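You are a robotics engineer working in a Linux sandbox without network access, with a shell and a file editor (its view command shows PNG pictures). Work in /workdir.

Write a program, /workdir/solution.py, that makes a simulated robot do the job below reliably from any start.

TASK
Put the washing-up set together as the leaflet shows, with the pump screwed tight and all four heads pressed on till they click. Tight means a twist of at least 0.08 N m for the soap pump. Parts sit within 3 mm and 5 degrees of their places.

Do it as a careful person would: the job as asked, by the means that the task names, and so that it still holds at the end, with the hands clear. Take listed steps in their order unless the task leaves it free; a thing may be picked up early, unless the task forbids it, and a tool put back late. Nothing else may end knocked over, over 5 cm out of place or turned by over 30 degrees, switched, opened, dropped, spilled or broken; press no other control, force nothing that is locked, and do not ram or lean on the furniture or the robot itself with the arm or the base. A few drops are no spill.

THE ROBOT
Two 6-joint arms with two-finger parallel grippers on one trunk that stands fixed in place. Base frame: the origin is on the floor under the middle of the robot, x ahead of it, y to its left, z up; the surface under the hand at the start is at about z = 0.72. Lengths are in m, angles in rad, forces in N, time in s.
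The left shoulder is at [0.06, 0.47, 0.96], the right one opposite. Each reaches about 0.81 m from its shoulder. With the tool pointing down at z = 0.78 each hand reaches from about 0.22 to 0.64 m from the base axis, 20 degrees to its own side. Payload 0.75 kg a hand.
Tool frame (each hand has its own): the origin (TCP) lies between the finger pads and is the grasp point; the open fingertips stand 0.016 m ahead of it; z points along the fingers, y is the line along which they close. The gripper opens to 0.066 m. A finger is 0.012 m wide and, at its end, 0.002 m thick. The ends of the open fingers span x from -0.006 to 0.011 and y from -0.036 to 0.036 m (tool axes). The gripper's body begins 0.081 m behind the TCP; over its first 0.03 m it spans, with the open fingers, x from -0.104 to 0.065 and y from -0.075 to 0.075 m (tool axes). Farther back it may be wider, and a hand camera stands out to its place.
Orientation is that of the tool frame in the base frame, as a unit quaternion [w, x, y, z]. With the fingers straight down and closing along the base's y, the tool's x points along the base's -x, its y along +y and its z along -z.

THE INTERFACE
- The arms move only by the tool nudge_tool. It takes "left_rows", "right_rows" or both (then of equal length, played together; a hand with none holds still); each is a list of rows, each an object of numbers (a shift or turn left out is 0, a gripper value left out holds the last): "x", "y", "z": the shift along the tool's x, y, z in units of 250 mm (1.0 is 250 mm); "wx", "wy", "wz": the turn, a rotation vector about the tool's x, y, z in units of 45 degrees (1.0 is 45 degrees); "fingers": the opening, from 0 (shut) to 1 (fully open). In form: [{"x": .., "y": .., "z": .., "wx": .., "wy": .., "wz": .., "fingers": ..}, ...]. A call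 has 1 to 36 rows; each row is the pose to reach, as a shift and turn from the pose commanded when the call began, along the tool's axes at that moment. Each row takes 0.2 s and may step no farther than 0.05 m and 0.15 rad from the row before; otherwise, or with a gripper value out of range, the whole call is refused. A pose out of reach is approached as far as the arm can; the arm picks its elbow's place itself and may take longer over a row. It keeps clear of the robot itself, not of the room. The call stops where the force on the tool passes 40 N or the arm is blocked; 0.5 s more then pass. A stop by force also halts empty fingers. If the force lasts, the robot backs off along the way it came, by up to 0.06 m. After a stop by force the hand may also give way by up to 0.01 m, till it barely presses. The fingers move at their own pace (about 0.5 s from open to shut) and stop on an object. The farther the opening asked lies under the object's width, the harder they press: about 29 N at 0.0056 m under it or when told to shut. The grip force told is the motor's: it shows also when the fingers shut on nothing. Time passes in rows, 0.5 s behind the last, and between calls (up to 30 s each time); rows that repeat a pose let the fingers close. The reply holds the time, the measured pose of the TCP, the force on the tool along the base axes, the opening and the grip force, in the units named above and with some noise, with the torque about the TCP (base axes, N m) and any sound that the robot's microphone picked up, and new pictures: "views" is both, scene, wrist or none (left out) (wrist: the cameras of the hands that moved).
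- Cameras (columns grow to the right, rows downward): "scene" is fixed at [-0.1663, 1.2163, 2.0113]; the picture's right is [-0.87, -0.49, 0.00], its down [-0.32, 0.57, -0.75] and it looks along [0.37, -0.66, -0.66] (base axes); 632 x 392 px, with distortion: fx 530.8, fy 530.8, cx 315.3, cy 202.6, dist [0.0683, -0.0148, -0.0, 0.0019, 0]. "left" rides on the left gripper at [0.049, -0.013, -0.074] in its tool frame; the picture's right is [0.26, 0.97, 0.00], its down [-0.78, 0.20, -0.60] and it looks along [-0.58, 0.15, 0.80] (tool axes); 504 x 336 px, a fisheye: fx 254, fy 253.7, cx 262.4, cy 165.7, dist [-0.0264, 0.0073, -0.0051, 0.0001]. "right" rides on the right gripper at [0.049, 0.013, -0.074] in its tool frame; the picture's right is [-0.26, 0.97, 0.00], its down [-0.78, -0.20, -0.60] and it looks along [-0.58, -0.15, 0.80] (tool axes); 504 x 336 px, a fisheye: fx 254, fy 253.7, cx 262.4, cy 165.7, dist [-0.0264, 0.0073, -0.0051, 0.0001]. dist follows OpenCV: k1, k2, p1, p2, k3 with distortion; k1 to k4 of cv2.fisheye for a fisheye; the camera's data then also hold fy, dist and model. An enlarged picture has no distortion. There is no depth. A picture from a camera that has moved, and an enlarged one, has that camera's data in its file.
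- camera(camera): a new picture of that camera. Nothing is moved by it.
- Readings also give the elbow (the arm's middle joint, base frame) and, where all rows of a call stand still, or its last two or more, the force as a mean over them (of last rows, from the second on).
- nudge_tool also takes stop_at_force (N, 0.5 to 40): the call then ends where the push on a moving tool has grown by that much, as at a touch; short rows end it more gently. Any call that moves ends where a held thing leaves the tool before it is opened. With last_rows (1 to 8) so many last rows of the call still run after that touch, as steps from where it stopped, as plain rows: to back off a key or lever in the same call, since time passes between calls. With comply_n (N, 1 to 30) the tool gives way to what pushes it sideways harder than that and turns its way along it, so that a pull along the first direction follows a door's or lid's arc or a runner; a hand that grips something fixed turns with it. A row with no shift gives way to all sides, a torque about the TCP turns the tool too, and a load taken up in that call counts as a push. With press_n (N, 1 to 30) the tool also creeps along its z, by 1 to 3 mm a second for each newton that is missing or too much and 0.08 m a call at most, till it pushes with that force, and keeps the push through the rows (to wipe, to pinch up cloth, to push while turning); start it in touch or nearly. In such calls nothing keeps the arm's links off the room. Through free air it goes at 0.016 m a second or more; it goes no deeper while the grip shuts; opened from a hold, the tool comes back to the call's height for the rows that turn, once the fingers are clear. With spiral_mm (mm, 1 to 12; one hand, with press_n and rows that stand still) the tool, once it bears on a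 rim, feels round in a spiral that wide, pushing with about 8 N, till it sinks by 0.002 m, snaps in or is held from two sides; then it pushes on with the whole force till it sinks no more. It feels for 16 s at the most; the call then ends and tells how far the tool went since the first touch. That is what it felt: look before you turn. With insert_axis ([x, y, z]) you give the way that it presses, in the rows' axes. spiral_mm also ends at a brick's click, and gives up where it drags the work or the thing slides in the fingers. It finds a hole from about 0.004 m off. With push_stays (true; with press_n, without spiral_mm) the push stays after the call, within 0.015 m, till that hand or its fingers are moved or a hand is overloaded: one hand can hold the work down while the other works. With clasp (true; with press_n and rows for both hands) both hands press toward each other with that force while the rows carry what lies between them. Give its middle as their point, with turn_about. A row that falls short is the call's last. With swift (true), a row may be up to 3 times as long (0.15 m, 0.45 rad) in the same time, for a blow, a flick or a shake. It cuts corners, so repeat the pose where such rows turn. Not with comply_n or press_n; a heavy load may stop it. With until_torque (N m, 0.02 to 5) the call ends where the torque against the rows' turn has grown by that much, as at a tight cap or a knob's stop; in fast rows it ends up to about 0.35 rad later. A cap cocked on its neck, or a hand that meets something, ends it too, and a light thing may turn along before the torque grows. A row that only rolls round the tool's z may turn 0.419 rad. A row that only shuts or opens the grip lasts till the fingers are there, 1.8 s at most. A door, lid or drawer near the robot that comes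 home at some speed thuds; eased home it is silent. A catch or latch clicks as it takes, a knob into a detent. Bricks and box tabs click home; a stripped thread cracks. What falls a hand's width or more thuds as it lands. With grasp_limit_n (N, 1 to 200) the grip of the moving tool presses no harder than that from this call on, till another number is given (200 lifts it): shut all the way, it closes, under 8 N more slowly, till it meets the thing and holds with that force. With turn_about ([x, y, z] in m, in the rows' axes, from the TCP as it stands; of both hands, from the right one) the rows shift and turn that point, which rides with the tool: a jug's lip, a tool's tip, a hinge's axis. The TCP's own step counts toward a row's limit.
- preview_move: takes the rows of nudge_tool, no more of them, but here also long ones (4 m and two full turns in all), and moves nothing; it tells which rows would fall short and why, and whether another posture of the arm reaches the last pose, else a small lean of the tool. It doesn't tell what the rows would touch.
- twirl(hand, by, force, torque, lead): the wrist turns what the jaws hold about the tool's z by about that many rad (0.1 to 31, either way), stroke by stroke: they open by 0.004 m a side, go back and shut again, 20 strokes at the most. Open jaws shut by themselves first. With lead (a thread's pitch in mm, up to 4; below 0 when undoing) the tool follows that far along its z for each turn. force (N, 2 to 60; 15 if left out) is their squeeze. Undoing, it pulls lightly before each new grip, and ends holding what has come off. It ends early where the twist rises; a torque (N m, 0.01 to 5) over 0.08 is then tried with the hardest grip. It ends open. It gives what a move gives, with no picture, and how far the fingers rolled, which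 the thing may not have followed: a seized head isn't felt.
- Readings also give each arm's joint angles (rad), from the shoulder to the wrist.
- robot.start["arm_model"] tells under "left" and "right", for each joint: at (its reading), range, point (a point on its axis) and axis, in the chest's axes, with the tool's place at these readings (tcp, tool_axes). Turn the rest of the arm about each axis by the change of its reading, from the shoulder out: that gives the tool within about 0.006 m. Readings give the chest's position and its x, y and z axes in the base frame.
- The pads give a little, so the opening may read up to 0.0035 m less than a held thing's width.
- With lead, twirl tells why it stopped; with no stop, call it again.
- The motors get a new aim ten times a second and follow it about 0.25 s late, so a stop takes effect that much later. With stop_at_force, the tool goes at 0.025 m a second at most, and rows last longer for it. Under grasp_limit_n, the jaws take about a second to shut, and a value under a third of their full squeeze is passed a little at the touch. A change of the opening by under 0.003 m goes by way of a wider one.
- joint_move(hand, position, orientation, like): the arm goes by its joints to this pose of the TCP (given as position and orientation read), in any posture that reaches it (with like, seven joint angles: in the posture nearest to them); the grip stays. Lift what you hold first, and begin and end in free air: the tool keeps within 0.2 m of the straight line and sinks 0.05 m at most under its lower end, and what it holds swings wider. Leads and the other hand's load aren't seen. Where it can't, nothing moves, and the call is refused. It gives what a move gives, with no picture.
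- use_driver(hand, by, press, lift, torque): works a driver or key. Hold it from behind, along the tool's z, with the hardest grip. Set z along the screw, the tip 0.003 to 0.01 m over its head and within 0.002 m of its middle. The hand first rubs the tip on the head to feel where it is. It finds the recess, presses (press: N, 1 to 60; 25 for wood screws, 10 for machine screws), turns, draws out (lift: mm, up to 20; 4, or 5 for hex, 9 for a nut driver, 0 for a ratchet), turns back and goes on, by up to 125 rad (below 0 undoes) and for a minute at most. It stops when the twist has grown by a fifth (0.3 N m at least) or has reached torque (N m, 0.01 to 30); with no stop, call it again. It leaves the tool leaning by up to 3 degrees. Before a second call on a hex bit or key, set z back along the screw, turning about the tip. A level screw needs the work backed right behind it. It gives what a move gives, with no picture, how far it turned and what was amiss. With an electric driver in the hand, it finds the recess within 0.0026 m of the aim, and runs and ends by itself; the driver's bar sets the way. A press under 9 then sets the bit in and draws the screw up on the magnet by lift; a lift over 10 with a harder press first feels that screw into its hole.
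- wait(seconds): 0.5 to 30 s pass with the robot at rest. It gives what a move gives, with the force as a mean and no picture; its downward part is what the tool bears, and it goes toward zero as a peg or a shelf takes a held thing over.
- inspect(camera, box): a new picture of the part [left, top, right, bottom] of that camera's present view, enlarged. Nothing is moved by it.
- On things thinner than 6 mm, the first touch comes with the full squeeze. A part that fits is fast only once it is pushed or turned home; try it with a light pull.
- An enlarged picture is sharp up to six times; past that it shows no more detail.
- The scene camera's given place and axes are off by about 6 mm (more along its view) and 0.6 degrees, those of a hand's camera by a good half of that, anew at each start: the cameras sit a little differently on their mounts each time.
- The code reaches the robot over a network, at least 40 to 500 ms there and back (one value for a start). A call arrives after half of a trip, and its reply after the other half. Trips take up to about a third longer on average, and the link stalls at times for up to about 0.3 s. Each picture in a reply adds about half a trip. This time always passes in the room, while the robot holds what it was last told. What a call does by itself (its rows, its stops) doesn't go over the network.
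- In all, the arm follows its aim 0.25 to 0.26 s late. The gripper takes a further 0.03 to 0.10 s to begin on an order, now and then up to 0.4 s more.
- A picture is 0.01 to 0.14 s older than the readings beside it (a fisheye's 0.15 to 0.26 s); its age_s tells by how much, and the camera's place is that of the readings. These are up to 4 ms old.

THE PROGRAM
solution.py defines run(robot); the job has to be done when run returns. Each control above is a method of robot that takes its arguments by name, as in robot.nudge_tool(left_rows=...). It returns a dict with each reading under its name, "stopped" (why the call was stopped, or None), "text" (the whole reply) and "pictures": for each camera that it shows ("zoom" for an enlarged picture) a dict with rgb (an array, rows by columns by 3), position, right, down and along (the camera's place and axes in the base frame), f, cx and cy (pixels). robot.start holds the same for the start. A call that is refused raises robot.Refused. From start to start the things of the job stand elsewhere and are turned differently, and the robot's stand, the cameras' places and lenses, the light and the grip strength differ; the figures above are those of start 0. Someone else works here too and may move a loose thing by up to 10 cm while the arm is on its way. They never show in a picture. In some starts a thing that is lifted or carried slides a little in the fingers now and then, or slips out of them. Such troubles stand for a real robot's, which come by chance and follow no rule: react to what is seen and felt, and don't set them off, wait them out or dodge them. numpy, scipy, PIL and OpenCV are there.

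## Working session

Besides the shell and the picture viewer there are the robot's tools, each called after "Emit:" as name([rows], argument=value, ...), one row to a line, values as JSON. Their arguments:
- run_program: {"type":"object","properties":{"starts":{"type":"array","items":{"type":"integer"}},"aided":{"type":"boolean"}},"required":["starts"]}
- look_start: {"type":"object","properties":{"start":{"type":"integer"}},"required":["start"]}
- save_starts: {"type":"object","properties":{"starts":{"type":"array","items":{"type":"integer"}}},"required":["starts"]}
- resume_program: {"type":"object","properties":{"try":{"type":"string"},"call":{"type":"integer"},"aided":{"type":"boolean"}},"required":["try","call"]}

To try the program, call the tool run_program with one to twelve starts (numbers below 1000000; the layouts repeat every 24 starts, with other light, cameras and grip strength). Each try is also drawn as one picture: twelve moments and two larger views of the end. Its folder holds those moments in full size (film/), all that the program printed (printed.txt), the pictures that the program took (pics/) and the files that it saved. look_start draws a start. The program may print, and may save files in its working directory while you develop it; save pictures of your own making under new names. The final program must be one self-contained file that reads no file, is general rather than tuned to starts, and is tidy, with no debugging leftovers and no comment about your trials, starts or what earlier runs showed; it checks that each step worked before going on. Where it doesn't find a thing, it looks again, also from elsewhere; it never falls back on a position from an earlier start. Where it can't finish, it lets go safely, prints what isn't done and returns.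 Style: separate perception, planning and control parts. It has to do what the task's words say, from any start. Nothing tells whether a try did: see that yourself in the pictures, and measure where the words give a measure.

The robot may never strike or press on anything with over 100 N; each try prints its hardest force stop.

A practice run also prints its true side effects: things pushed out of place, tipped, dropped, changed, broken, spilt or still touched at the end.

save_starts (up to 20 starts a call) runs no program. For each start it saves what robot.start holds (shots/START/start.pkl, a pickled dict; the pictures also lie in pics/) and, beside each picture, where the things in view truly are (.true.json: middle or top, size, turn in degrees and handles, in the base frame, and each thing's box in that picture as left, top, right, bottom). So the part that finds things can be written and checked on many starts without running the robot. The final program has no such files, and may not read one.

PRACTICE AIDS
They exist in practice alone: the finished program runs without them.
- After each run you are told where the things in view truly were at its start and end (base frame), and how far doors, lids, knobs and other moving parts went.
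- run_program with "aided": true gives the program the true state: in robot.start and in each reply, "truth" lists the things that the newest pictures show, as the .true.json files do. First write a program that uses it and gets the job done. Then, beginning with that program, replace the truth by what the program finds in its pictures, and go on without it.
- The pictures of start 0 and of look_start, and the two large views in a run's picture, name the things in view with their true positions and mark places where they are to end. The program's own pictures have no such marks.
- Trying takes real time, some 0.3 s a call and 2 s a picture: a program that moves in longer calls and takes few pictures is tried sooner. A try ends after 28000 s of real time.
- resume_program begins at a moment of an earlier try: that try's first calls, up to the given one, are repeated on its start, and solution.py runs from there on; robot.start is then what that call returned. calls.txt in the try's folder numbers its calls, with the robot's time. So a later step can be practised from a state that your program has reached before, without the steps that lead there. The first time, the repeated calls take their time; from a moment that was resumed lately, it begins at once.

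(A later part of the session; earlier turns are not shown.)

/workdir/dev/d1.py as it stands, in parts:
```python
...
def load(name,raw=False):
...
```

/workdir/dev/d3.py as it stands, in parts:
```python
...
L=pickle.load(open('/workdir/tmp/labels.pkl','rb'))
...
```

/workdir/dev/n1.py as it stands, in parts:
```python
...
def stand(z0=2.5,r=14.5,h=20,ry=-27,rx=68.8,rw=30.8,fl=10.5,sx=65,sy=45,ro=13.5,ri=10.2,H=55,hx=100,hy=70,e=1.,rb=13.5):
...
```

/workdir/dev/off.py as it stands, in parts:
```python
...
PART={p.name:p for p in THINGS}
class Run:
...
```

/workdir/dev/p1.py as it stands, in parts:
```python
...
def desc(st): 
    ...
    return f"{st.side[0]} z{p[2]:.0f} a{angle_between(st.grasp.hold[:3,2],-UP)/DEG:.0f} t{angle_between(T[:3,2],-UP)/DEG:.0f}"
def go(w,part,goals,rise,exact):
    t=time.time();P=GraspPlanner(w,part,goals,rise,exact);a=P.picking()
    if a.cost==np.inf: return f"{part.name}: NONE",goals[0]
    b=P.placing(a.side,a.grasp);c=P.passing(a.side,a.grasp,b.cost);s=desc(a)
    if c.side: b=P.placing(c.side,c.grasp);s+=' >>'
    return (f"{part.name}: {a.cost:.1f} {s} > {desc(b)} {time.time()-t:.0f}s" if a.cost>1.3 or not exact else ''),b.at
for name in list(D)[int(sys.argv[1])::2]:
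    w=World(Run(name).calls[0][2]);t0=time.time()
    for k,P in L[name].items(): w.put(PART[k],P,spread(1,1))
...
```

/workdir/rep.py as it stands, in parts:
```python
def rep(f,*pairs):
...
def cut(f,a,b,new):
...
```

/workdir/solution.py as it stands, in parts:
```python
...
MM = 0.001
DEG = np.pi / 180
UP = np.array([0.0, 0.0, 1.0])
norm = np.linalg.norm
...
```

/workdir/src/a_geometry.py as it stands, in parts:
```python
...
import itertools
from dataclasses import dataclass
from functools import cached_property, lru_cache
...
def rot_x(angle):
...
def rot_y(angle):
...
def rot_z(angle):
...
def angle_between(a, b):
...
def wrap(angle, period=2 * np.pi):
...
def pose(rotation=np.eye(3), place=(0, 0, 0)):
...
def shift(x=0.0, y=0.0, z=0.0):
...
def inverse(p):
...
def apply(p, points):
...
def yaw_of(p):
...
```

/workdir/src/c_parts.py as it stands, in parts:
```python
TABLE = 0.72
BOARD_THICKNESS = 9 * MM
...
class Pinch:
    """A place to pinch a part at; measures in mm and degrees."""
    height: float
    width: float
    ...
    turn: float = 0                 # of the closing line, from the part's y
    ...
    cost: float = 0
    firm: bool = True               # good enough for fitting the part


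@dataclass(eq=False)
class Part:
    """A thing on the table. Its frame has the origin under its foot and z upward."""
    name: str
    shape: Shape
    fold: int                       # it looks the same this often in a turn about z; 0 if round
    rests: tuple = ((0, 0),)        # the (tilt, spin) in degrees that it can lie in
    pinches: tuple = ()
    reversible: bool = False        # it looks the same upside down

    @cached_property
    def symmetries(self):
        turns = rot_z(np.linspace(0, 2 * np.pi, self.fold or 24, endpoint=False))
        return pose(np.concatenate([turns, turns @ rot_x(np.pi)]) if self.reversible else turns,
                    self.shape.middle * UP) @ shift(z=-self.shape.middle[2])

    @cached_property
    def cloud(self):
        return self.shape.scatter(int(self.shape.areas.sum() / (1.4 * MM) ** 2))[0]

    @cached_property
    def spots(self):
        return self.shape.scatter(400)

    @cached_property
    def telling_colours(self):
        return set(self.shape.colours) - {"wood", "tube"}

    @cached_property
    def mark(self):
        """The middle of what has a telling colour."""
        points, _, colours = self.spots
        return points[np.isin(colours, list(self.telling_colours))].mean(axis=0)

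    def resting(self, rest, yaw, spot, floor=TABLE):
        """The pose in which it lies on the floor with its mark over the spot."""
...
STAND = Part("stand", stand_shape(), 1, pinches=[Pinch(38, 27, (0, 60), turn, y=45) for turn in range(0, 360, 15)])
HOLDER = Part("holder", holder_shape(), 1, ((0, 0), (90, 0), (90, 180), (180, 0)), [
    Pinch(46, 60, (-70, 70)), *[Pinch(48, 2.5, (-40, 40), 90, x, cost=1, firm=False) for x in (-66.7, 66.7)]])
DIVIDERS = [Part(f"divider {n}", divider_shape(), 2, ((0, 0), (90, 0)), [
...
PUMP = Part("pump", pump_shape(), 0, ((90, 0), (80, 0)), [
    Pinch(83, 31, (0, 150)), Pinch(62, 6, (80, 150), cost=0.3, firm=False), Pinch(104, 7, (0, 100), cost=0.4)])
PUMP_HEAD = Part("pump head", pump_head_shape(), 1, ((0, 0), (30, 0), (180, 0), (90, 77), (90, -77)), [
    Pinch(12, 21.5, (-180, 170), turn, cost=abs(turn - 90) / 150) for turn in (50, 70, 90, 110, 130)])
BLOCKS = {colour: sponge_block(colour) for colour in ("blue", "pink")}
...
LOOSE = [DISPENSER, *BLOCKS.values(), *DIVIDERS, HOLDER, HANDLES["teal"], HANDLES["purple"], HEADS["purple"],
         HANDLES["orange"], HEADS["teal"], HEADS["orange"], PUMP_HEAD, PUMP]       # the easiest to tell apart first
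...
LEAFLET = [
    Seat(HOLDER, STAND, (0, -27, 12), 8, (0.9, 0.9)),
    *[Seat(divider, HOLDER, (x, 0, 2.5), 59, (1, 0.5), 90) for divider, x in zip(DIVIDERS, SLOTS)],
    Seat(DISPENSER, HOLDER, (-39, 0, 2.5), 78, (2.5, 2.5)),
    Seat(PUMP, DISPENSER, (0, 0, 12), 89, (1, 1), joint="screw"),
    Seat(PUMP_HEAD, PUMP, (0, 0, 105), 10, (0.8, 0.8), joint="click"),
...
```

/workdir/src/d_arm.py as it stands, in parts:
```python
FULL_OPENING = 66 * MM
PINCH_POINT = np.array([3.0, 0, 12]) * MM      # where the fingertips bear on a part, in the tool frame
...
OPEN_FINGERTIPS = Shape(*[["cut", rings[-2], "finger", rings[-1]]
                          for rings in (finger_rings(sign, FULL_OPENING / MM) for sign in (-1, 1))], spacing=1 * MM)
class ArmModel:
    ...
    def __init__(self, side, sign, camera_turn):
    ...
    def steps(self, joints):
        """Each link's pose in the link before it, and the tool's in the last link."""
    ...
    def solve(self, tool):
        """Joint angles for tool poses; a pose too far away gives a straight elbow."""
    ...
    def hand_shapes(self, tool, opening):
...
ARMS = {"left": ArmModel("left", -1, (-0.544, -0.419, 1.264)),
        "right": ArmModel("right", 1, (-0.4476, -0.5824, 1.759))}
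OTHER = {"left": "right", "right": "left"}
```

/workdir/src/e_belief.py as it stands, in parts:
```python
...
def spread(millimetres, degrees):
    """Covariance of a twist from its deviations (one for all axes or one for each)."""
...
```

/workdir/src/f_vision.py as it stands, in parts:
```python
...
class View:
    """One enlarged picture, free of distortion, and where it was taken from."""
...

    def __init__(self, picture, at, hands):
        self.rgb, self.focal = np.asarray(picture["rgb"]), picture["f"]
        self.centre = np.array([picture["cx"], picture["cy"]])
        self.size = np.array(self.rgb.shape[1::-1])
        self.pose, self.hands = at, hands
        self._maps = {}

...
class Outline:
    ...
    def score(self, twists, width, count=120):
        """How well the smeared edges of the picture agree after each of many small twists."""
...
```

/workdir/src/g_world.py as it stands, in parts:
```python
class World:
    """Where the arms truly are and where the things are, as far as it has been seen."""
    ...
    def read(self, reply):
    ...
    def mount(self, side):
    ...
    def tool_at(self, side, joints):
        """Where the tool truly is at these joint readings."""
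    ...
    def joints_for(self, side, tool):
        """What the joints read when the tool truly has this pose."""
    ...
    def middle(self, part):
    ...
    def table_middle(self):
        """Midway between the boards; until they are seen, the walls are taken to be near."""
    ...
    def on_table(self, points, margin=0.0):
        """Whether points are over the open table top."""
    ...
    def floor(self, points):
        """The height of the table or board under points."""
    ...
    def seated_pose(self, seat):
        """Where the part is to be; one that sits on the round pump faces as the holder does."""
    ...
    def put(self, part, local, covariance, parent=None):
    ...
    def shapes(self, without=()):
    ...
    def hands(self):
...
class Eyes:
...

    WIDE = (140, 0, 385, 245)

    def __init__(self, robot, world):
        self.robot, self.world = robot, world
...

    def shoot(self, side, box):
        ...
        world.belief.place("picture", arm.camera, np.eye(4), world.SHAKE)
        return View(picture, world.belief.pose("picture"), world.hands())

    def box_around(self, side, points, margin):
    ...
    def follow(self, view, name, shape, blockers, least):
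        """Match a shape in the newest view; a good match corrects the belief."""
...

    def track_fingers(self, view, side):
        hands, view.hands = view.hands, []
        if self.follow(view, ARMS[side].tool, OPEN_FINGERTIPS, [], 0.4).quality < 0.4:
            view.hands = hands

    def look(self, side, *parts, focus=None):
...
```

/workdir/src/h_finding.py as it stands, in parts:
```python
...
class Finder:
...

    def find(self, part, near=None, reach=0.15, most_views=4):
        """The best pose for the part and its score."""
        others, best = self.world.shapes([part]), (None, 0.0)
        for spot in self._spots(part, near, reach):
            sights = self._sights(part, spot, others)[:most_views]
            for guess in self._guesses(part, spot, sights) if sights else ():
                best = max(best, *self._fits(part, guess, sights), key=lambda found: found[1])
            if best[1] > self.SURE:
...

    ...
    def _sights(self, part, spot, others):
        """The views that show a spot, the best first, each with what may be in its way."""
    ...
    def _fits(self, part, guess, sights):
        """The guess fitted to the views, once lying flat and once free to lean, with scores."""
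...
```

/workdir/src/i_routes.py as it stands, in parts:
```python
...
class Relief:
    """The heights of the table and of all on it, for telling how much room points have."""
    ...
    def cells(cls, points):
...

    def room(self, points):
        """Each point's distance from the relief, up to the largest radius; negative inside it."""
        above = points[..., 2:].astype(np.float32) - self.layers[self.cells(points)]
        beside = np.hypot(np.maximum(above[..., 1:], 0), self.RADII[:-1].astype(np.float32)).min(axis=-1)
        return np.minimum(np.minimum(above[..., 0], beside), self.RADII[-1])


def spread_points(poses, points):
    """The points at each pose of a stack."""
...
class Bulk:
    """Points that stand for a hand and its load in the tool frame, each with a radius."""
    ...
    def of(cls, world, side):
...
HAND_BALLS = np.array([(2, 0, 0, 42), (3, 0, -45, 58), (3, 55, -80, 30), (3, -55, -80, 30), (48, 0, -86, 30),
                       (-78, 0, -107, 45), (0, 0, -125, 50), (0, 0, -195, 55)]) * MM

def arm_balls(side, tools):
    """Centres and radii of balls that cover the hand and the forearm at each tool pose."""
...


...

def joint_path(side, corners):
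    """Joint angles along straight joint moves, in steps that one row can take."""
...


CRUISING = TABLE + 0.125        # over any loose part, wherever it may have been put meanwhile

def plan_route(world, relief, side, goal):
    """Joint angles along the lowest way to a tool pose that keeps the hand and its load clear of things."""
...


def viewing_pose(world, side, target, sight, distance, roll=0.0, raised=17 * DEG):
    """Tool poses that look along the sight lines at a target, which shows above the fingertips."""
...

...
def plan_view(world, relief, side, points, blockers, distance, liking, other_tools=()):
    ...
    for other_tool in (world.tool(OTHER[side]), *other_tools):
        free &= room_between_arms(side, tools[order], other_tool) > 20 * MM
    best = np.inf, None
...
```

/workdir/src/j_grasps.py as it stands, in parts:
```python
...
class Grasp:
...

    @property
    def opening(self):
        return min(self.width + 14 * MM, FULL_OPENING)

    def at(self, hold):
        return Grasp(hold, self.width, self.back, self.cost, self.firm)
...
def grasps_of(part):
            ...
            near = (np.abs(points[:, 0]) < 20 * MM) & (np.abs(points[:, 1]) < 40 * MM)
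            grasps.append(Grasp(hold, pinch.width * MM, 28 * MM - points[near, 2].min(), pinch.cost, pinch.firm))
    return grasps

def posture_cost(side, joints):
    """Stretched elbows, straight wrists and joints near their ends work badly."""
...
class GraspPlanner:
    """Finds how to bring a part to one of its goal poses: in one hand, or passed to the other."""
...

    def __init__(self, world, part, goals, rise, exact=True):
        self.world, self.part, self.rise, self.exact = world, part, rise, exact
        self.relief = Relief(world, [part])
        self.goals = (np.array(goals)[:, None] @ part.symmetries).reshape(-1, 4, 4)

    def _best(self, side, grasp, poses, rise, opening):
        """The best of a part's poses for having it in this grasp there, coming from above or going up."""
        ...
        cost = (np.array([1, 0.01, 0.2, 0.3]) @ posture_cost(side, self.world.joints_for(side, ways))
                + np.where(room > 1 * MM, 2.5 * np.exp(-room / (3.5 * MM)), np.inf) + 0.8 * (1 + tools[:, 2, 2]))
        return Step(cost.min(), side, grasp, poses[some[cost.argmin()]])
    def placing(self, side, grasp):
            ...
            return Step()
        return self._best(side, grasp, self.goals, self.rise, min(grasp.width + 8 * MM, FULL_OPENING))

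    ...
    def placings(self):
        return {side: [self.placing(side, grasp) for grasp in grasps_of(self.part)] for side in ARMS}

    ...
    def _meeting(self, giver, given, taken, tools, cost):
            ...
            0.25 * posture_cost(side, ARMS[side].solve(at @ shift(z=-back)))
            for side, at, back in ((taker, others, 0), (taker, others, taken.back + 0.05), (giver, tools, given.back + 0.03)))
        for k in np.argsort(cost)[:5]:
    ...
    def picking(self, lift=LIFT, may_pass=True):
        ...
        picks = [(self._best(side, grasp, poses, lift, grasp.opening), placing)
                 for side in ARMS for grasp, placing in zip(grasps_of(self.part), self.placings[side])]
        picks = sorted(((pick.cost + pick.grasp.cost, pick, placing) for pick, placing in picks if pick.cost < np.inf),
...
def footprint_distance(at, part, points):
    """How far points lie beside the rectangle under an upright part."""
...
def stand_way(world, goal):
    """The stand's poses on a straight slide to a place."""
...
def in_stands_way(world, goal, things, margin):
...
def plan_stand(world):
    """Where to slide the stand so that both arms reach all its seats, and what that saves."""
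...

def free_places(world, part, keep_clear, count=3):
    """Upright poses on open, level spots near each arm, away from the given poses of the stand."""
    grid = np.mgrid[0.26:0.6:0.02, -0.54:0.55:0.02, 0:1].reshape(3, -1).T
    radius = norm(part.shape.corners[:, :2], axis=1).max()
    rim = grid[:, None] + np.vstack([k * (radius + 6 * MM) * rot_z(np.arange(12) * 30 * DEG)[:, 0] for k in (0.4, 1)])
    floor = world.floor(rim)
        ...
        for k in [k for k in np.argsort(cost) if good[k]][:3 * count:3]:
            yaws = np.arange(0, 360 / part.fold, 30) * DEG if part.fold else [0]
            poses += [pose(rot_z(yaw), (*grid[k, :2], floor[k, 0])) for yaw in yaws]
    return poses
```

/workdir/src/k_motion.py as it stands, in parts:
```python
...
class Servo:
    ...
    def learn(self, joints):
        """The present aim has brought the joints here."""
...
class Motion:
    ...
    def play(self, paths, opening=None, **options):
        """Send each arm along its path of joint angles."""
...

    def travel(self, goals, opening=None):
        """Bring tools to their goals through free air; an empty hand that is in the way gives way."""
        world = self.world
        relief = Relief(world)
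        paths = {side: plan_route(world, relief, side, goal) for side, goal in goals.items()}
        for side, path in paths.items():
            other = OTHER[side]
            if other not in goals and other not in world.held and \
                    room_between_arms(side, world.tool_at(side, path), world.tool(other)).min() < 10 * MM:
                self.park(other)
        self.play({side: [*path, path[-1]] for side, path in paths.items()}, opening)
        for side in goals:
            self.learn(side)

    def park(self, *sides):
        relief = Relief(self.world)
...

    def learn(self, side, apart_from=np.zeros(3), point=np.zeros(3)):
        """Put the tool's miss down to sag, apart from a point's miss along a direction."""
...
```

```bash
cd /workdir && cat dev/off.py; ls runs | tail -8; cat dev/x5.py | head -50
```

```text
"""offline helpers: load a try, rebuild views, draw overlays"""
import sys,pickle,glob,json,os
os.environ['OPENBLAS_NUM_THREADS']='1'
exec(''.join(open(f).read() for f in sorted(glob.glob('/workdir/src/*.py')))+open('/workdir/dev/harness.py').read())
sys.path.insert(0,'/workdir/tmp');from mont import mont;from plot import plot
SH={p.name:p.shape for p in THINGS};SH.update({'f+':FINGERS[1],'f-':FINGERS[-1],'tips':OPEN_FINGERTIPS,**{s:a.body for s,a in ARMS.items()}})
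PART={p.name:p for p in THINGS}
class Run:
    def __init__(s,name):
        s.dir='/workdir/runs/'+name;L=pickle.load(open(s.dir+'/log.pkl','rb'));s.L=L
        s.calls={e[1]:e[2:] for e in L if e[0]=='call'};s.fits=[e[1] for e in L if e[0]=='fit']
        s.shots=[n for n,c in s.calls.items() if c[0]=='inspect']
        s.files=dict(zip(s.shots,sorted(glob.glob(s.dir+'/pics/*_zoom.png'),key=lambda f:int(os.path.basename(f).split('_')[0]))))
    def pic(s,n):
        p=dict(s.calls[n][2]['pictures']['zoom']);p['rgb']=cv2.imread(s.files[n])[...,::-1].copy();return p
    def view(s,e): return View(s.pic(e['n']),e['cam'],un(e['hands']))
    def truth(s,upto=10**9):
        T={}
        for n,c in s.calls.items():
            if n>upto: break
            seen={}
            for t in c[2].get('truth') or []: seen.setdefault(t['name'],[]).append(t)
            for k,v in seen.items():
                if len(v)>=len(T.get(k,[])):T[k]=v
        return T
def un(l): return [(SH[n],p.astype(float)) for n,p in l]
def bright(rgb):
    im=rgb[...,::-1].astype(float);return np.ascontiguousarray(np.clip((im/np.percentile(im,99))**.75*245,0,255).astype('uint8'))
def draw(v,items,text='',sc=1,blockers=()):
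    im=cv2.resize(bright(v.rgb),None,fx=sc,fy=sc,interpolation=cv2.INTER_CUBIC)
    for sh,P,*col in items:
        o=Outline(v,sh,P,list(blockers))
        if not len(o.index): continue
        d,w=o.match(3)
        for p,ww in zip(o.pixels,w): cv2.circle(im,tuple((((p+.5)*sc-.5)*16).round().astype(int)),14,col[0] if col else (0,0,255) if ww<.3 else (255,0,0),-1,cv2.LINE_AA,4)
    cv2.putText(im,text,(3,20),0,.7,(0,0,0),4);cv2.putText(im,text,(3,20),0,.7,(0,255,255),2)
    return im
def shot(R,n,sc=1):
    F=[e for e in R.fits if e['n']==n]
    if not F:
        return draw(View(R.pic(n),np.eye(4),[]),[],str(n),sc)
    v=R.view(F[0])
    return draw(v,[(SH[e['shape']],v.pose@inverse(e['cam'])@e['pose']) for e in F],f"{n}{F[0]['side'][0]} "+' '.join(f"{e['q']:.2f}" for e in F),sc,un([b for b in F[0]['blockers'] if b[0] not in [e['shape'] for e in F]]))
class Replay:
    """world + eyes fed from a log; goto(n) gives the view of call n"""
    def __init__(s,R):
        s.R=R;s.start=copy.deepcopy(R.calls[0][2])
        for p in s.start['pictures'].values(): p['rgb']=np.zeros((336,504,3),np.uint8)
        s.w=World(s.start);s.e=Eyes(s,s.w)
        globals()['REC']=s;s.n=0;s.truth=R.truth()
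    def inspect(s,**k): return {'pictures':{'zoom':s.R.pic(s.n)}}
    def goto(s,n):
        s.n=n;k=max(i for i,c in s.R.calls.items() if i<n and 'left_position' in c[2]);s.w.read(s.R.calls[k][2])
        s.side=s.R.calls[n][1]['camera'];return s.e.shoot(s.side,(0,0,1,1))
def fitdims(build,p,free,obs,reaches=(6,5,4,3,3,3),prior=1.):
    "obs: [view, pose, guess, cov, blockers]"
    p=dict(p);p0=np.array([p[k] for k in free])
    for reach in reaches:
        sh=build(**p);dX=[]
        for k in free:
            s2=build(**{**p,k:p[k]+1e-4});dd,j=cKDTree(s2.edge_points).query(sh.edge_points);dX.append((s2.edge_points[j]-sh.edge_points)/1e-4*(dd<2e-5)[:,None])
        H=np.eye(len(free))/prior**2;g=-H@(np.array([p[k] for k in free])-p0);rs=[]
        for o in obs:
            v,P,G,C,B=o;ol=Outline(v,sh,P,B);S=np.linalg.inv(C)
            if ol.lengths.sum()<30: continue
            for it in range(3):
                ol.put(P);d,w=ol.match(reach);J=np.einsum('ij,ijk->ik',ol.normals,ol.flow);q=(w*ol.lengths).sum()/ol.lengths.sum();w=w*ol.lengths/20
                A=np.linalg.inv(J.T@(J*w[:,None])+S);b=J.T@(w*d)-S@twist_between(G,P)
                if it<2: P=moved(P,A@b)
            o[1]=P;rs.append((np.sqrt((w*d*d).sum()/w.sum()),q))
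            K=np.stack([(J[:,:3]*(x[ol.index]@P[:3,:3].T)).sum(1) for x in dX],1);Bm=K.T@(J*w[:,None])
            H=H+K.T@(K*w[:,None])-Bm@A@Bm.T;g+=K.T@(w*d)-Bm@A@b
        for k,x in zip(free,np.linalg.solve(H,g)):p[k]+=x
    print(' '.join(f'{k}={p[k]:.2f}({s:.2f})' for k,s in zip(free,np.sqrt(np.diag(np.linalg.inv(H))))),np.mean(rs,0),len(rs))
    return p
def dfl(f):
    import inspect;return {k:v.default for k,v in inspect.signature(f).parameters.items()}
def runs(pat): return sorted((os.path.basename(d) for d in glob.glob('/workdir/runs/'+pat)),key=lambda d:(d[:3],int(d.split('start')[1])))
013_start7
013_start8
013_start9
014_start0
015_start1
016_start1
017_start1
017_start3
def down(side, p, roll=0, tilt=0, lean=0):
    o = np.array(p) - ARMS[side].shoulder
    return pose(rot_z(np.arctan2(o[1], o[0])) @ rot_x(lean*DEG) @ rot_y(np.pi - tilt * DEG) @ rot_z(roll * DEG), p) @ shift(*-PINCH_POINT)
def main(robot):
    w = World(robot.start); e = Eyes(robot, w); m = Motion(robot, w)
    m.park('left', 'right'); rng = np.random.default_rng(1); OUT = {}
    F0 = Servo.FRICTION; F1 = np.array([.04, .55, .2, 0, .1, 0]) * DEG; F2 = np.array([0, .55, 0, 0, 0, 0]) * DEG
    VAR = dict(A=('kick', 1, F0, 0), B=('joint', .6, F1, 0), C=('shift', .7, F1, 0), D=('shift', 1, F1, 0), E=('shift', .7, F2, 0), F=('shift', .7, F1, 4), G=('shift', .4, F1, 0))
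    for t in range(5):
        G = {s: down(s, (rng.uniform(.42, .52), -ARMS[s].sign * rng.uniform(.16, .22), .93), rng.uniform(-60, 60), rng.uniform(0, 25), rng.uniform(-12, 12)) for s in ARMS}
        pt = {s: apply(inverse(G[s]), G[s][:3, 3] - UP * .06) for s in ARMS}
        for name, (kind, gain, F, still) in VAR.items():
            Servo.FRICTION = F
            m.travel({s: shift(-.05, -ARMS[s].sign * .06, .06) @ G[s] for s in ARMS}); m.travel({s: shift(z=.04) @ G[s] for s in ARMS}); E = {s: [] for s in ARMS}
            for z in (20, 8, 8, 8, 8, 5, 2, -1):
                g = {s: shift(z=z * MM) @ G[s] for s in ARMS}
                m.play({s: [w.joints_for(s, g[s])] * (1 + still) for s in ARMS})
                for s in ARMS:
                    sv = m.servos[s]; miss = m.miss(s, g[s], pt[s]); turn = twist_between(w.tool(s), g[s])[3:]; E[s].append(np.r_[miss / MM, turn / DEG])
                    if kind == 'kick': m.learn(s)
                    elif kind == 'joint' or norm(turn) > .7 * DEG: sv.sag += gain * (sv.wanted - w.joints[s])
                    else: sv.sag += w.joints_for(s, shift(*gain * miss) @ g[s]) - sv.wanted
            for s in ARMS: OUT.setdefault(name, []).append(E[s])
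    for name, E in OUT.items():
        E = np.array(E); note(name, 'lat', np.sqrt((E[..., :2] ** 2).sum(2).mean(0)), 'z', np.sqrt((E[..., 2] ** 2).mean(0)).round(1), 'rot', np.sqrt((E[:, 2:, 3:] ** 2).sum(2).mean()))
```

View /workdir/start0/pics/000_scene.png

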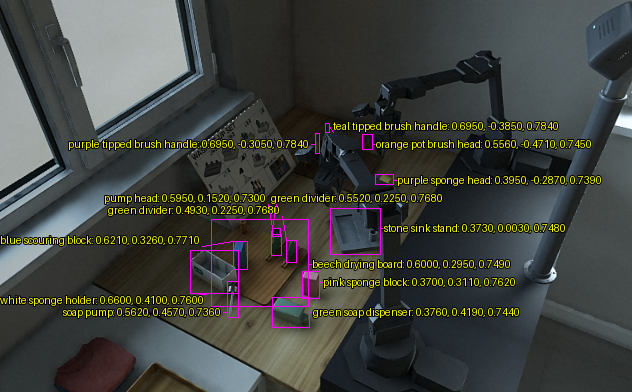

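```bash
cd /workdir && cat > tmp/ed.py <<'EOF'
import sys;sys.path.insert(0,'/workdir')
from rep import *
rep('c','Pinch(104, 7, (0, 100), cost=0.4)])','Pinch(104, 7, (0, 100), cost=0.6, firm=False)])',
 'Pinch(48, 2.5, (-40, 40), 90, x, cost=1, firm=False)','Pinch(51, 2.5, (-50, 50), 90, x, cost=1, firm=False)')
rep('j','28 * MM - points[near, 2].min()','38 * MM - points[near, 2].min()',
 'def _best(self, side, grasp, poses, rise, opening):','def _best(self, side, grasp, poses, rise, opening, tilt_cost=0.8):',
 '+ 0.8 * (1 + tools[:, 2, 2]))','+ tilt_cost * (1 + tools[:, 2, 2]))',
 '''        return self._best(side, grasp, self.goals, self.rise, min(grasp.width + 8 * MM, FULL_OPENING))''',
 '''        return self._best(side, grasp, self.goals, self.rise, grasp.parting, 2.5 if self.exact else 0.8)''',
 '''    def at(self, hold):''','''    @property
    def parting(self):
        return min(self.width + 8 * MM, FULL_OPENING)

    def at(self, hold):''',
 'taken.back + 0.05), (giver, tools, given.back + 0.03)','taken.back + 0.03), (giver, tools, given.back + 0.03)',
 '''    """Upright poses on open, level spots''','''    """Resting poses on open, level spots''',
 '''    radius = norm(part.shape.corners[:, :2], axis=1).max()
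''','''    rest = part.rests[0]
    radius = norm(apply(part.resting(rest, 0, UP), part.shape.corners)[:, :2], axis=1).max()
''',
 '''            yaws = np.arange(0, 360 / part.fold, 30) * DEG if part.fold else [0]
            poses += [pose(rot_z(yaw), (*grid[k, :2], floor[k, 0])) for yaw in yaws]''',
 '''            yaws = np.arange(0, 360 / (1 if rest[0] else part.fold or 12), 30) * DEG
            poses += [part.resting(rest, yaw, grid[k], floor[k, 0]) for yaw in yaws]''')
cut('i','def arm_balls','def joint_path','''def arm_balls(world, side, tools):
    """Centres and radii of balls that cover the load, the hand and the forearm at each tool pose."""
    arm, balls = ARMS[side], HAND_BALLS
    if side in world.held:
        part = world.held[side]
        balls = np.vstack([np.r_[apply(inverse(world.tool(side)), world.middle(part)), part.shape.radius], balls])
    waist, upper = arm.steps(arm.solve(tools))[:2]
    elbow = (waist @ upper)[..., None, :3, 3] + arm.shoulder
    hand = spread_points(tools, balls[:, :3])
    share = np.linspace(0, 0.8, 5)[:, None]
    forearm = elbow * (1 - share) + hand[..., -1:, :] * share
    return np.concatenate([hand, forearm], axis=-2), np.r_[balls[:, 3], np.full(5, 55 * MM)]


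def room_between_arms(world, side, tools, other_tool=None):
    centres, radii = arm_balls(world, side, tools)
    others, other_radii = arm_balls(world, OTHER[side], world.tool(OTHER[side]) if other_tool is None else other_tool)
    return (norm(centres[..., None, :] - others, axis=-1) - radii[:, None] - other_radii).min(axis=(-1, -2))


''')
cut('i','def plan_route','def viewing_pose','''def plan_route(world, relief, side, goal, alone=True):
    """Joint angles along the lowest way to a tool pose that keeps the hand and its load clear of things.

    An arm that moves alone also draws back as far as it takes to pass the other one.
    """
    arm, bulk = ARMS[side], Bulk.of(world, side)
    ends = np.array([world.joints[side], world.joints_for(side, goal)])
    tools = world.tool_at(side, ends)
    places, room, apart = tools[:, :3, 3], bulk.room(relief, tools), room_between_arms(world, side, tools)
    reach = norm(places[:, :2] - arm.shoulder[:2], axis=1)
    heights = [0, *(places[:, 2].max() + np.array([0, 0.025, 0.05, 0.08, 0.12, 0.16, 0.22]))]
    best = -np.inf, None
    for drawn_back, height in itertools.product((0, 0.3, 0.6, 1) if alone else (0,), heights):
        raised = ends.copy()
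        raised[:, 1] -= np.minimum(np.maximum(height - places[:, 2], 0) / reach, 0.7)
        corners = [ends[0], raised[0], *(raised + drawn_back * (arm.PARKED - raised) * [1, 1, 1, 1, 1, 0]), raised[1], ends[1]]
        way = world.tool_at(side, np.vstack([np.linspace(a, b, 2 + int(np.abs(b - a).max() / 0.05))
                                             for a, b in zip(corners, corners[1:])]))
        easing = 0.25 * norm(way[:, None, :3, 3] - places, axis=2) - 3 * MM
        spare = (bulk.room(relief, way) - np.minimum((room + easing).min(axis=1), 28 * MM)).min()
        midway = norm(way[:, None, :2, 3] - places[:, :2], axis=2).min(axis=1) > 0.06
        spare = spread_points(way[midway], bulk.points)[..., 2].min(initial=CRUISING + spare) - CRUISING
        if alone:
            spare = (room_between_arms(world, side, way) - np.minimum((apart + easing).min(axis=1), 10 * MM)).min(initial=spare)
        if spare > best[0]:
            best = spare, corners
        if spare > -1e-6:
            break
    return joint_path(side, best[1])


''')
rep('i','room_between_arms(side, tools[order], other_tool)','room_between_arms(world, side, tools[order], other_tool)')
cut('k','    def travel','    def learn(self, side','''    def travel(self, goals, opening=None):
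        """Bring tools to their goals through free air."""
        relief = Relief(self.world)
        paths = {side: plan_route(self.world, relief, side, goal, len(goals) == 1) for side, goal in goals.items()}
        self.play({side: [*path, path[-1]] for side, path in paths.items()}, opening)
        for side in goals:
            self.learn(side)

    def park(self, *sides):
        for side in sides:
            arm = ARMS[side]
            if np.abs(self.world.joints[side] - arm.PARKED).max() > 0.1:
                self.travel({side: self.world.tool_at(side, arm.PARKED)})

''')
rep('f','''    def __init__(self, picture, at, hands):
''','''    def __init__(self, picture, at, hands, side=None, joints=None):
''','self.pose, self.hands = at, hands\n','self.pose, self.hands, self.side, self.joints = at, hands, side, joints\n')
rep('g','''        return View(picture, world.belief.pose("picture"), world.hands())
''','''        return View(picture, world.belief.pose("picture"), world.hands(), side, world.joints[side])

    def revise(self, view):
        """Bring the pose of an earlier view in line with what is known about the arm by now."""
        tool = self.world.tool_at(view.side, view.joints)
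        view.pose, view.hands = tool @ self.world.mount(view.side), ARMS[view.side].hand_shapes(tool, FULL_OPENING)
''','''    WIDE = (140, 0, 385, 245)
''','''    WIDE = (140, 0, 385, 245)
    FINGERTIPS = (130, 60, 395, 280)
''','''    def track_fingers(self, view, side):
        hands, view.hands = view.hands, []
        if self.follow(view, ARMS[side].tool, OPEN_FINGERTIPS, [], 0.4).quality < 0.4:
            view.hands = hands
''','''    def look_at_fingers(self, side):
        view = self.shoot(side, self.FINGERTIPS)
        view.hands = []
        self.follow(view, ARMS[side].tool, OPEN_FINGERTIPS, [], 0.4)
''')
rep('h','''    def find(self, part, near=None, reach=0.15, most_views=4):
        """The best pose for the part and its score."""
        others, best = self.world.shapes([part]), (None, 0.0)
''','''    def find(self, part, near=None, reach=0.15, most_views=4):
        """The best pose for the part and its score; the pose that it was last seen in takes part."""
        others, best = self.world.shapes([part]), (None, 0.0)
        if part in self.world.known:
            sights = self._sights(part, self.world.middle(part), others)[:most_views]
            best = max(best, *self._fits(part, self.world.pose(part), sights), key=lambda found: found[1])
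''')
EOF
python tmp/ed.py; cat > dev/p2.py <<'EOF'
exec(open('/workdir/dev/p1.py').read().split("\nfor name in")[0])
for name in D:
    lay=int(name.split('start')[1])
    for part in {0:[PUMP_HEAD],1:[HOLDER,PUMP_HEAD],4:[HOLDER,PUMP_HEAD],7:[PUMP],9:[HOLDER],13:[HOLDER]}.get(lay,[]):
        w=World(Run(name).calls[0][2])
        for k,P in L[name].items(): w.put(PART[k],P,spread(1,1))
        g=plan_stand(w);w.put(STAND,stand_way(w,g)[-1],spread(1,1))
        for p in in_stands_way(w,g,LOOSE,28*MM): 
            if p is not part: w.known.discard(p)
        for seat in LEAFLET:
            if seat.part is part: break
            w.put(seat.part,w.seated_pose(seat),spread(1,1))
        P=GraspPlanner(w,part,[w.seated_pose(seat)],(seat.depth+10)*MM);at=w.pose(part);o=at[:3,3]-ARMS['left'].shoulder
        picks=[P._best(s,g,at@part.symmetries,.04,g.opening) for s in ARMS for g in grasps_of(part)];picks=sorted([p for p in picks if p.cost<np.inf],key=lambda p:p.cost)
        print(lay,part.name,at[:3,3],'r',round(norm(o[:2]),2),'yaw-rel',round(wrap(yaw_of(at)-np.arctan2(o[1],o[0]))/DEG),'tilt',round(angle_between(at[:3,2],UP)/DEG),[(round(p.cost,1),desc(p)) for p in picks[:4]],'place',[[(round(p.cost,1),desc(p)) for p in sorted(P.placings[s],key=lambda p:p.cost)[:2] if p.cost<np.inf] for s in ARMS])
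        print('   ',go(w,part,[w.seated_pose(seat)],.02,True)[0],'|',go(w,part,free_places(w,part,[w.pose(STAND)]),.03,False)[0])
EOF
python dev/p2.py 2>&1 | sed 's/np.float64//g'
```

```text
0 pump head [0.61 0.14 0.72] r 0.64 yaw-rel -91 tilt 2 [((1.8), 'l z12 a30 t31'), ((2.0), 'l z12 a30 t31'), ((2.2), 'l z12 a20 t21')] place [[((0.3), 'l z12 a10 t10'), ((0.4), 'l z12 a10 t10')], [((0.4), 'r z12 a20 t20'), ((0.4), 'r z12 a20 t20')]]
    pump head: NONE | pump head: 2.8 l z12 a30 t31 > l z12 a30 t30 1s
1 holder [0.7  0.28 0.73] r 0.67 yaw-rel -167 tilt 7 [((0.4), 'l z46 a40 t33'), ((2.5), 'l z46 a50 t43')] place [[((0.3), 'l z46 a10 t10'), ((0.3), 'l z46 a20 t20')], [((0.1), 'r z46 a0 t0'), ((0.1), 'r z46 a10 t10')]]
    holder: NONE | holder: 0.9 l z46 a40 t33 > l z46 a40 t40 1s
1 pump head [0.59 0.15 0.73] r 0.62 yaw-rel -82 tilt 2 [((0.5), 'l z12 a20 t20'), ((0.5), 'l z12 a20 t21'), ((0.6), 'l z12 a20 t19'), ((0.6), 'l z12 a30 t29')] place [[((0.3), 'l z12 a10 t10'), ((0.3), 'l z12 a10 t10')], [((0.3), 'r z12 a0 t0'), ((0.3), 'r z12 a0 t0')]]
    pump head: 3.4 l z12 a10 t11 > l z12 a10 t10 1s | pump head: 1.1 l z12 a20 t20 > l z12 a20 t20 2s
4 holder [0.69 0.24 0.73] r 0.67 yaw-rel -93 tilt 0 [((0.2), 'l z51 a30 t30'), ((0.4), 'l z51 a30 t30'), ((0.6), 'l z51 a40 t40'), ((1.0), 'l z51 a40 t40')] place [[((0.1), 'l z46 a10 t10'), ((0.2), 'l z46 a20 t20')], [((0.1), 'r z46 a0 t0'), ((0.1), 'r z46 a10 t10')]]
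    holder: NONE | holder: 4.6 l z51 a40 t40 >> > r z51 a50 t50 0s
4 pump head [ 0.66 -0.11  0.72] r 0.83 yaw-rel -122 tilt 3 [] place [[((0.4), 'l z12 a20 t20'), ((0.6), 'l z12 a20 t20')], [((0.3), 'r z12 a0 t0'), ((0.3), 'r z12 a0 t0')]]
    pump head: NONE | pump head: NONE
7 pump [0.7  0.23 0.73] r 0.68 yaw-rel 156 tilt 88 [] place [[((1.1), 'l z83 a0 t0'), ((1.1), 'l z83 a0 t0')], [((1.2), 'r z83 a0 t0'), ((1.2), 'r z83 a0 t0')]]
Traceback (most recent call last):
  File "/workdir/dev/p2.py", line 16, in <module>
    print('   ',go(w,part,[w.seated_pose(seat)],.02,True)[0],'|',go(w,part,free_places(w,part,[w.pose(STAND)]),.03,False)[0])
                                                                 ~~^^^^^^^^^^^^^^^^^^^^^^^^^^^^^^^^^^^^^^^^^^^^^^^^^^^^^^
  File "<string>", line 7, in go
  File "<string>", line 1518, in __init__
ValueError: matmul: Input operand 1 has a mismatch in its core dimension 0, with gufunc signature (n?,k),(k,m?)->(n?,m?) (size 4 is different from 1)
```

```bash
cd /workdir && cat > tmp/ed.py <<'EOF'
import sys;sys.path.insert(0,'/workdir')
from rep import *
cut('j','def free_places',None,'''def free_places(world, part, keep_clear, count=40):
    """Resting poses on open, level spots in easy reach of each arm, away from the given poses of the stand."""
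    rest, relief = part.rests[0], Relief(world, [part])
    yaws = np.arange(0, 360 / (1 if rest[0] else part.fold or 12), 30) * DEG
    grid = np.mgrid[0.27:0.62:0.025, -0.55:0.56:0.025, 0:1].reshape(3, -1).T
    poses = (pose(place=grid)[:, None] @ [part.resting(rest, yaw, UP) for yaw in yaws]).reshape(-1, 4, 4)
    middle = part.shape.middle
    points = spread_points(poses, middle + 1.2 * (part.spots[0][::7] - middle))
    floor = world.floor(points)
    poses[:, 2, 3] += floor[:, 0] - TABLE
    room = relief.room(points * [1, 1, 0] + UP * (TABLE + BOARD_THICKNESS + 10 * MM), beside_only=True).min(axis=1)
    good = (room >= 12 * MM) & (np.ptp(floor, axis=1) == 0) & world.on_table(points, 0.03).all(axis=1)
    for at in keep_clear:
        good &= footprint_distance(at, STAND, points).min(axis=1) > 0.05
    chosen = []
    for arm in ARMS.values():
        cost = np.abs(norm((points.mean(axis=1) - arm.shoulder)[:, :2], axis=1) - 0.46) + 0.1 * np.abs(poses[:, 1, 3]) - 3 * room
        chosen += [k for k in np.argsort(cost) if good[k]][:count * len(yaws) // 12]
    return poses[chosen]
''')
rep('i','''    def room(self, points):
        """Each point's distance from the relief, up to the largest radius; negative inside it."""
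        above = points[..., 2:].astype(np.float32) - self.layers[self.cells(points)]
''','''    def room(self, points, beside_only=False):
        """Each point's distance from the relief, up to the largest radius; negative inside it."""
        above = points[..., 2:].astype(np.float32) - self.layers[self.cells(points)]
        if beside_only:
            above = np.sign(above)
''')
rep('c','''for turn in (50, 70, 90, 110, 130)])''','''for turn in (50, 70, 90, 110, 130)] + [
    Pinch(16, 43, (-180, 170), y=-10.4, cost=1, firm=False)])''')
cut('j','''    firm: bool

''','def posture_cost','''    firm: bool
    spare: float = 14 * MM  # by how much the fingers open wider than the part

    @property
    def opening(self):
        return min(self.width + self.spare, FULL_OPENING)

    @property
    def parting(self):
        return min(self.width + 8 * MM, FULL_OPENING)

    def at(self, hold):
        return replace(self, hold=hold)


@lru_cache(None)
def grasps_of(part):
    grasps = []
    for pinch in part.pinches:
        between = pose(rot_z(pinch.turn * DEG), np.array([pinch.x, pinch.y, pinch.height]) * MM)
        for angle, roll in itertools.product(range(pinch.angles[0], pinch.angles[1] + 1, 10), (0, np.pi)):
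            hold = between @ pose(rot_y(np.pi + angle * DEG) @ rot_z(roll)) @ shift(*-PINCH_POINT)
            points = apply(inverse(hold), part.spots[0])
            near = (np.abs(points[:, 0]) < 20 * MM) & (np.abs(points[:, 1]) < 40 * MM)
            grasps.append(Grasp(hold, pinch.width * MM, 38 * MM - points[near, 2].min(), pinch.cost, pinch.firm))
    return grasps


@lru_cache(None)
def makeshift_grasps_of(part):
    """Shallow and slanting pinches, for getting a part out of an awkward spot."""
    return [replace(grasp, hold=grasp.hold @ shift(*PINCH_POINT) @ pose(rot_x(slant * DEG)) @ shift(*-PINCH_POINT - 2 * MM * UP),
                    cost=grasp.cost + 1 + abs(slant) / 15, firm=False, spare=8 * MM)
            for grasp in grasps_of(part) for slant in ((0, -12, 12) if grasp.width < 50 * MM else (0,))]


''')
rep('a','from dataclasses import dataclass','from dataclasses import dataclass, replace')
rep('j','''    def __init__(self, world, part, goals, rise, exact=True):
        self.world, self.part, self.rise, self.exact = world, part, rise, exact
''','''    def __init__(self, world, part, goals, rise, exact=True, grasps=grasps_of):
        self.world, self.part, self.rise, self.exact, self.grasps = world, part, rise, exact, grasps(part)
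''','for grasp in grasps_of(self.part)] for side','for grasp in self.grasps] for side','zip(grasps_of(self.part), self','zip(self.grasps, self',
'self.goals = (np.array(goals)[:, None] @','self.goals = (np.reshape(goals, (-1, 1, 4, 4)) @')
rep('dev/p1.py','def go(w,part,goals,rise,exact):','def go(w,part,goals,rise,exact,**k):','GraspPlanner(w,part,goals,rise,exact)','GraspPlanner(w,part,goals,rise,exact,**k)')
rep('dev/p2.py',".03,False)[0])",".03,False)[0],'|',go(w,part,free_places(w,part,[w.pose(STAND)]),.03,False,grasps=makeshift_grasps_of)[0])")
EOF
python tmp/ed.py; python dev/p2.py 2>&1 | sed 's/np.float64//g' | sed 's/ place .*//'
```

```text
0 pump head [0.61 0.14 0.72] r 0.64 yaw-rel -91 tilt 2 [((1.8), 'l z12 a30 t31'), ((2.0), 'l z12 a30 t31'), ((2.2), 'l z12 a20 t21')]
    pump head: NONE | pump head: 2.8 l z12 a30 t31 > l z12 a30 t30 2s | pump head: 3.0 l z14 a30 t31 > l z14 a30 t30 5s
1 holder [0.7  0.28 0.73] r 0.67 yaw-rel -167 tilt 7 [((0.4), 'l z46 a40 t33'), ((2.5), 'l z46 a50 t43')]
    holder: NONE | holder: 0.9 l z46 a40 t33 > l z46 a40 t40 1s | holder: 1.8 l z48 a40 t33 > l z48 a40 t40 1s
1 pump head [0.59 0.15 0.73] r 0.62 yaw-rel -82 tilt 2 [((0.5), 'l z12 a20 t20'), ((0.5), 'l z12 a20 t21'), ((0.6), 'l z12 a20 t19'), ((0.6), 'l z12 a30 t29')]
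    pump head: 3.4 l z12 a10 t11 > l z12 a10 t10 1s | pump head: 1.1 l z12 a20 t20 > l z12 a20 t20 2s | pump head: 1.7 l z14 a20 t20 > l z14 a20 t20 5s
4 holder [0.69 0.24 0.73] r 0.67 yaw-rel -93 tilt 0 [((0.2), 'l z51 a30 t30'), ((0.4), 'l z51 a30 t30'), ((0.6), 'l z51 a40 t40'), ((1.0), 'l z51 a40 t40')]
    holder: NONE | holder: 1.5 l z51 a30 t30 > l z51 a30 t30 1s | holder: 2.5 l z53 a30 t30 > l z53 a30 t30 1s
4 pump head [ 0.66 -0.11  0.72] r 0.83 yaw-rel -122 tilt 3 [((1.5), 'r z16 a50 t47'), ((2.0), 'r z16 a60 t57')]
    pump head: NONE | pump head: 3.3 r z16 a50 t47 > r z16 a50 t50 2s | pump head: 4.1 r z17 a50 t47 > r z17 a50 t50 5s
7 pump [0.7  0.23 0.73] r 0.68 yaw-rel 156 tilt 88 []
    pump: NONE | pump: NONE | pump: 3.3 l z62 a100 t46 > l z62 a100 t10 2s
9 holder [0.76 0.24 0.73] r 0.73 yaw-rel 0 tilt 6 []
    holder: NONE | holder: NONE | holder: NONE
13 holder [0.7  0.38 0.73] r 0.64 yaw-rel -82 tilt 13 [((0.1), 'l z51 a40 t27'), ((0.4), 'l z51 a50 t37'), ((0.7), 'l z51 a50 t37'), ((0.7), 'l z51 a40 t27')]
    holder: NONE | holder: 1.6 l z51 a40 t27 > l z51 a40 t40 1s | holder: 2.6 l z53 a40 t27 > l z53 a40 t40 1s
```

```bash
cd /workdir && python - <<'EOF'
import sys;sys.path.insert(0,'/workdir')
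from rep import *
rep('c','''    Pinch(46, 60, (-70, 70)), *[''','''    Pinch(46, 60, (-70, 70)), *[Pinch(46, 60, (-70, 70), 0, x, cost=0.7, firm=False) for x in (-35, 35)],
    *[''')
EOF
cat > tmp/t.py <<'EOF'
exec(open('/workdir/dev/p1.py').read().split("\nfor name in")[0])
ims=[]
for name,part in (('013_start9',HOLDER),('013_start7',PUMP),('013_start4',PUMP_HEAD)):
    w=World(Run(name).calls[0][2])
    for k,P in L[name].items(): w.put(PART[k],P,spread(1,1))
    R=Relief(w,[part]);print(w.table_middle())
    if part is HOLDER:
      for g in grasps_of(part):
        T=w.pose(part)@g.hold;c=posture_cost('left',ARMS['left'].solve(T))
        if c<3: b=Bulk('left',g.opening);r=R.room(apply(T,b.points))-b.radii;print(apply(g.hold,PINCH_POINT)/MM,round(angle_between(T[:3,2],-UP)/DEG),c.round(1),round(r.min()/MM,1),b.points[r.argmin()]/MM)
    Rr,ww,V=load(name,False) if 0 else (None,None,None)
EOF
python tmp/t.py; sed -n 1,30p dev/d1.py | cut -c1-260; grep -n "def zoomed" -A8 dev/d3.py | cut -c1-260
```

```text
[ 0.6  -0.06]
[-35.   0.  46.] 45 0.6 -2.0 [ 66.   -16.09 -91.4 ]
[-35.   0.  46.] 35 0.7 8.7 [ 66.   -16.09 -91.4 ]
[ 0.55 -0.06]
[ 0.55 -0.11]
exec(open('/workdir/dev/off.py').read())
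D=pickle.load(open('/workdir/tmp/surveys.pkl','rb'))
def load(name,raw=False):
    R=Run(name);d=D[name];V=[]
    for n,p,s,h,r in d['views']:
        v=View(R.pic(n),p,un(h));v.side=s;v.n=n
        if raw: v.pose=r;v.hands=[(a,r@inverse(p)@b) for a,b in v.hands]
        V.append(v)
    return V,d
def crop(v,p,r=.06,size=160,im=None):
    u,d=v.project(p);h=r*v.focal/d[0];s=size/2/h
    M=np.array([[s,0,size/2-s*u[0]],[0,s,size/2-s*u[1]]])
    return cv2.warpAffine(v.rgb if im is None else im,M,(size,size),flags=cv2.INTER_CUBIC),M
def seeing(V,p,n=4):
    W=[v for v in V if v.shows(p+np.array([[0,0,0],[.02,0,0],[-.02,0,0],[0,.02,0],[0,-.02,0]]),[]).sum()>=4]
    return sorted(W,key=lambda v:norm(v.eye-p))[:n]
if __name__=='__main__':
    ims=[]
    for name in D:
        V,d=load(name)
        for part in [PART[a] for a in sys.argv[1:]]:
            t=true_entry(part,d['truth']);p=np.array(t['centre']);W=seeing(V,p,9)
            for k in range(3):
                im=bright(crop(W[k],p,.07,130)[0]) if k<len(W) else np.zeros((130,130,3),np.uint8)
                if k==0: cv2.putText(im,f"{name[9:]} t{t['tilt']} n{len(W)}",(2,12),0,.45,(0,0,255),1)
                ims.append(im)
    mont(ims,'/workdir/tmp/a.png',3*len(sys.argv[1:]))
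3:def zoomed(v,p,r,items,size=380,B=()):
4-    im,M=crop(v,p,r,size);im=bright(im)
5-    for sh,P in items:
6-        o=Outline(v,sh,P,list(B))
7-        for u in o.pixels@M[:,:2].T+M[:,2]: cv2.circle(im,tuple((u*16).astype(int)),12,(255,0,0),-1,cv2.LINE_AA,4)
8-    return im
9-if __name__=='__main__':
10-  ims=[]
11-  for name in ['013_start3','013_start10']:
```

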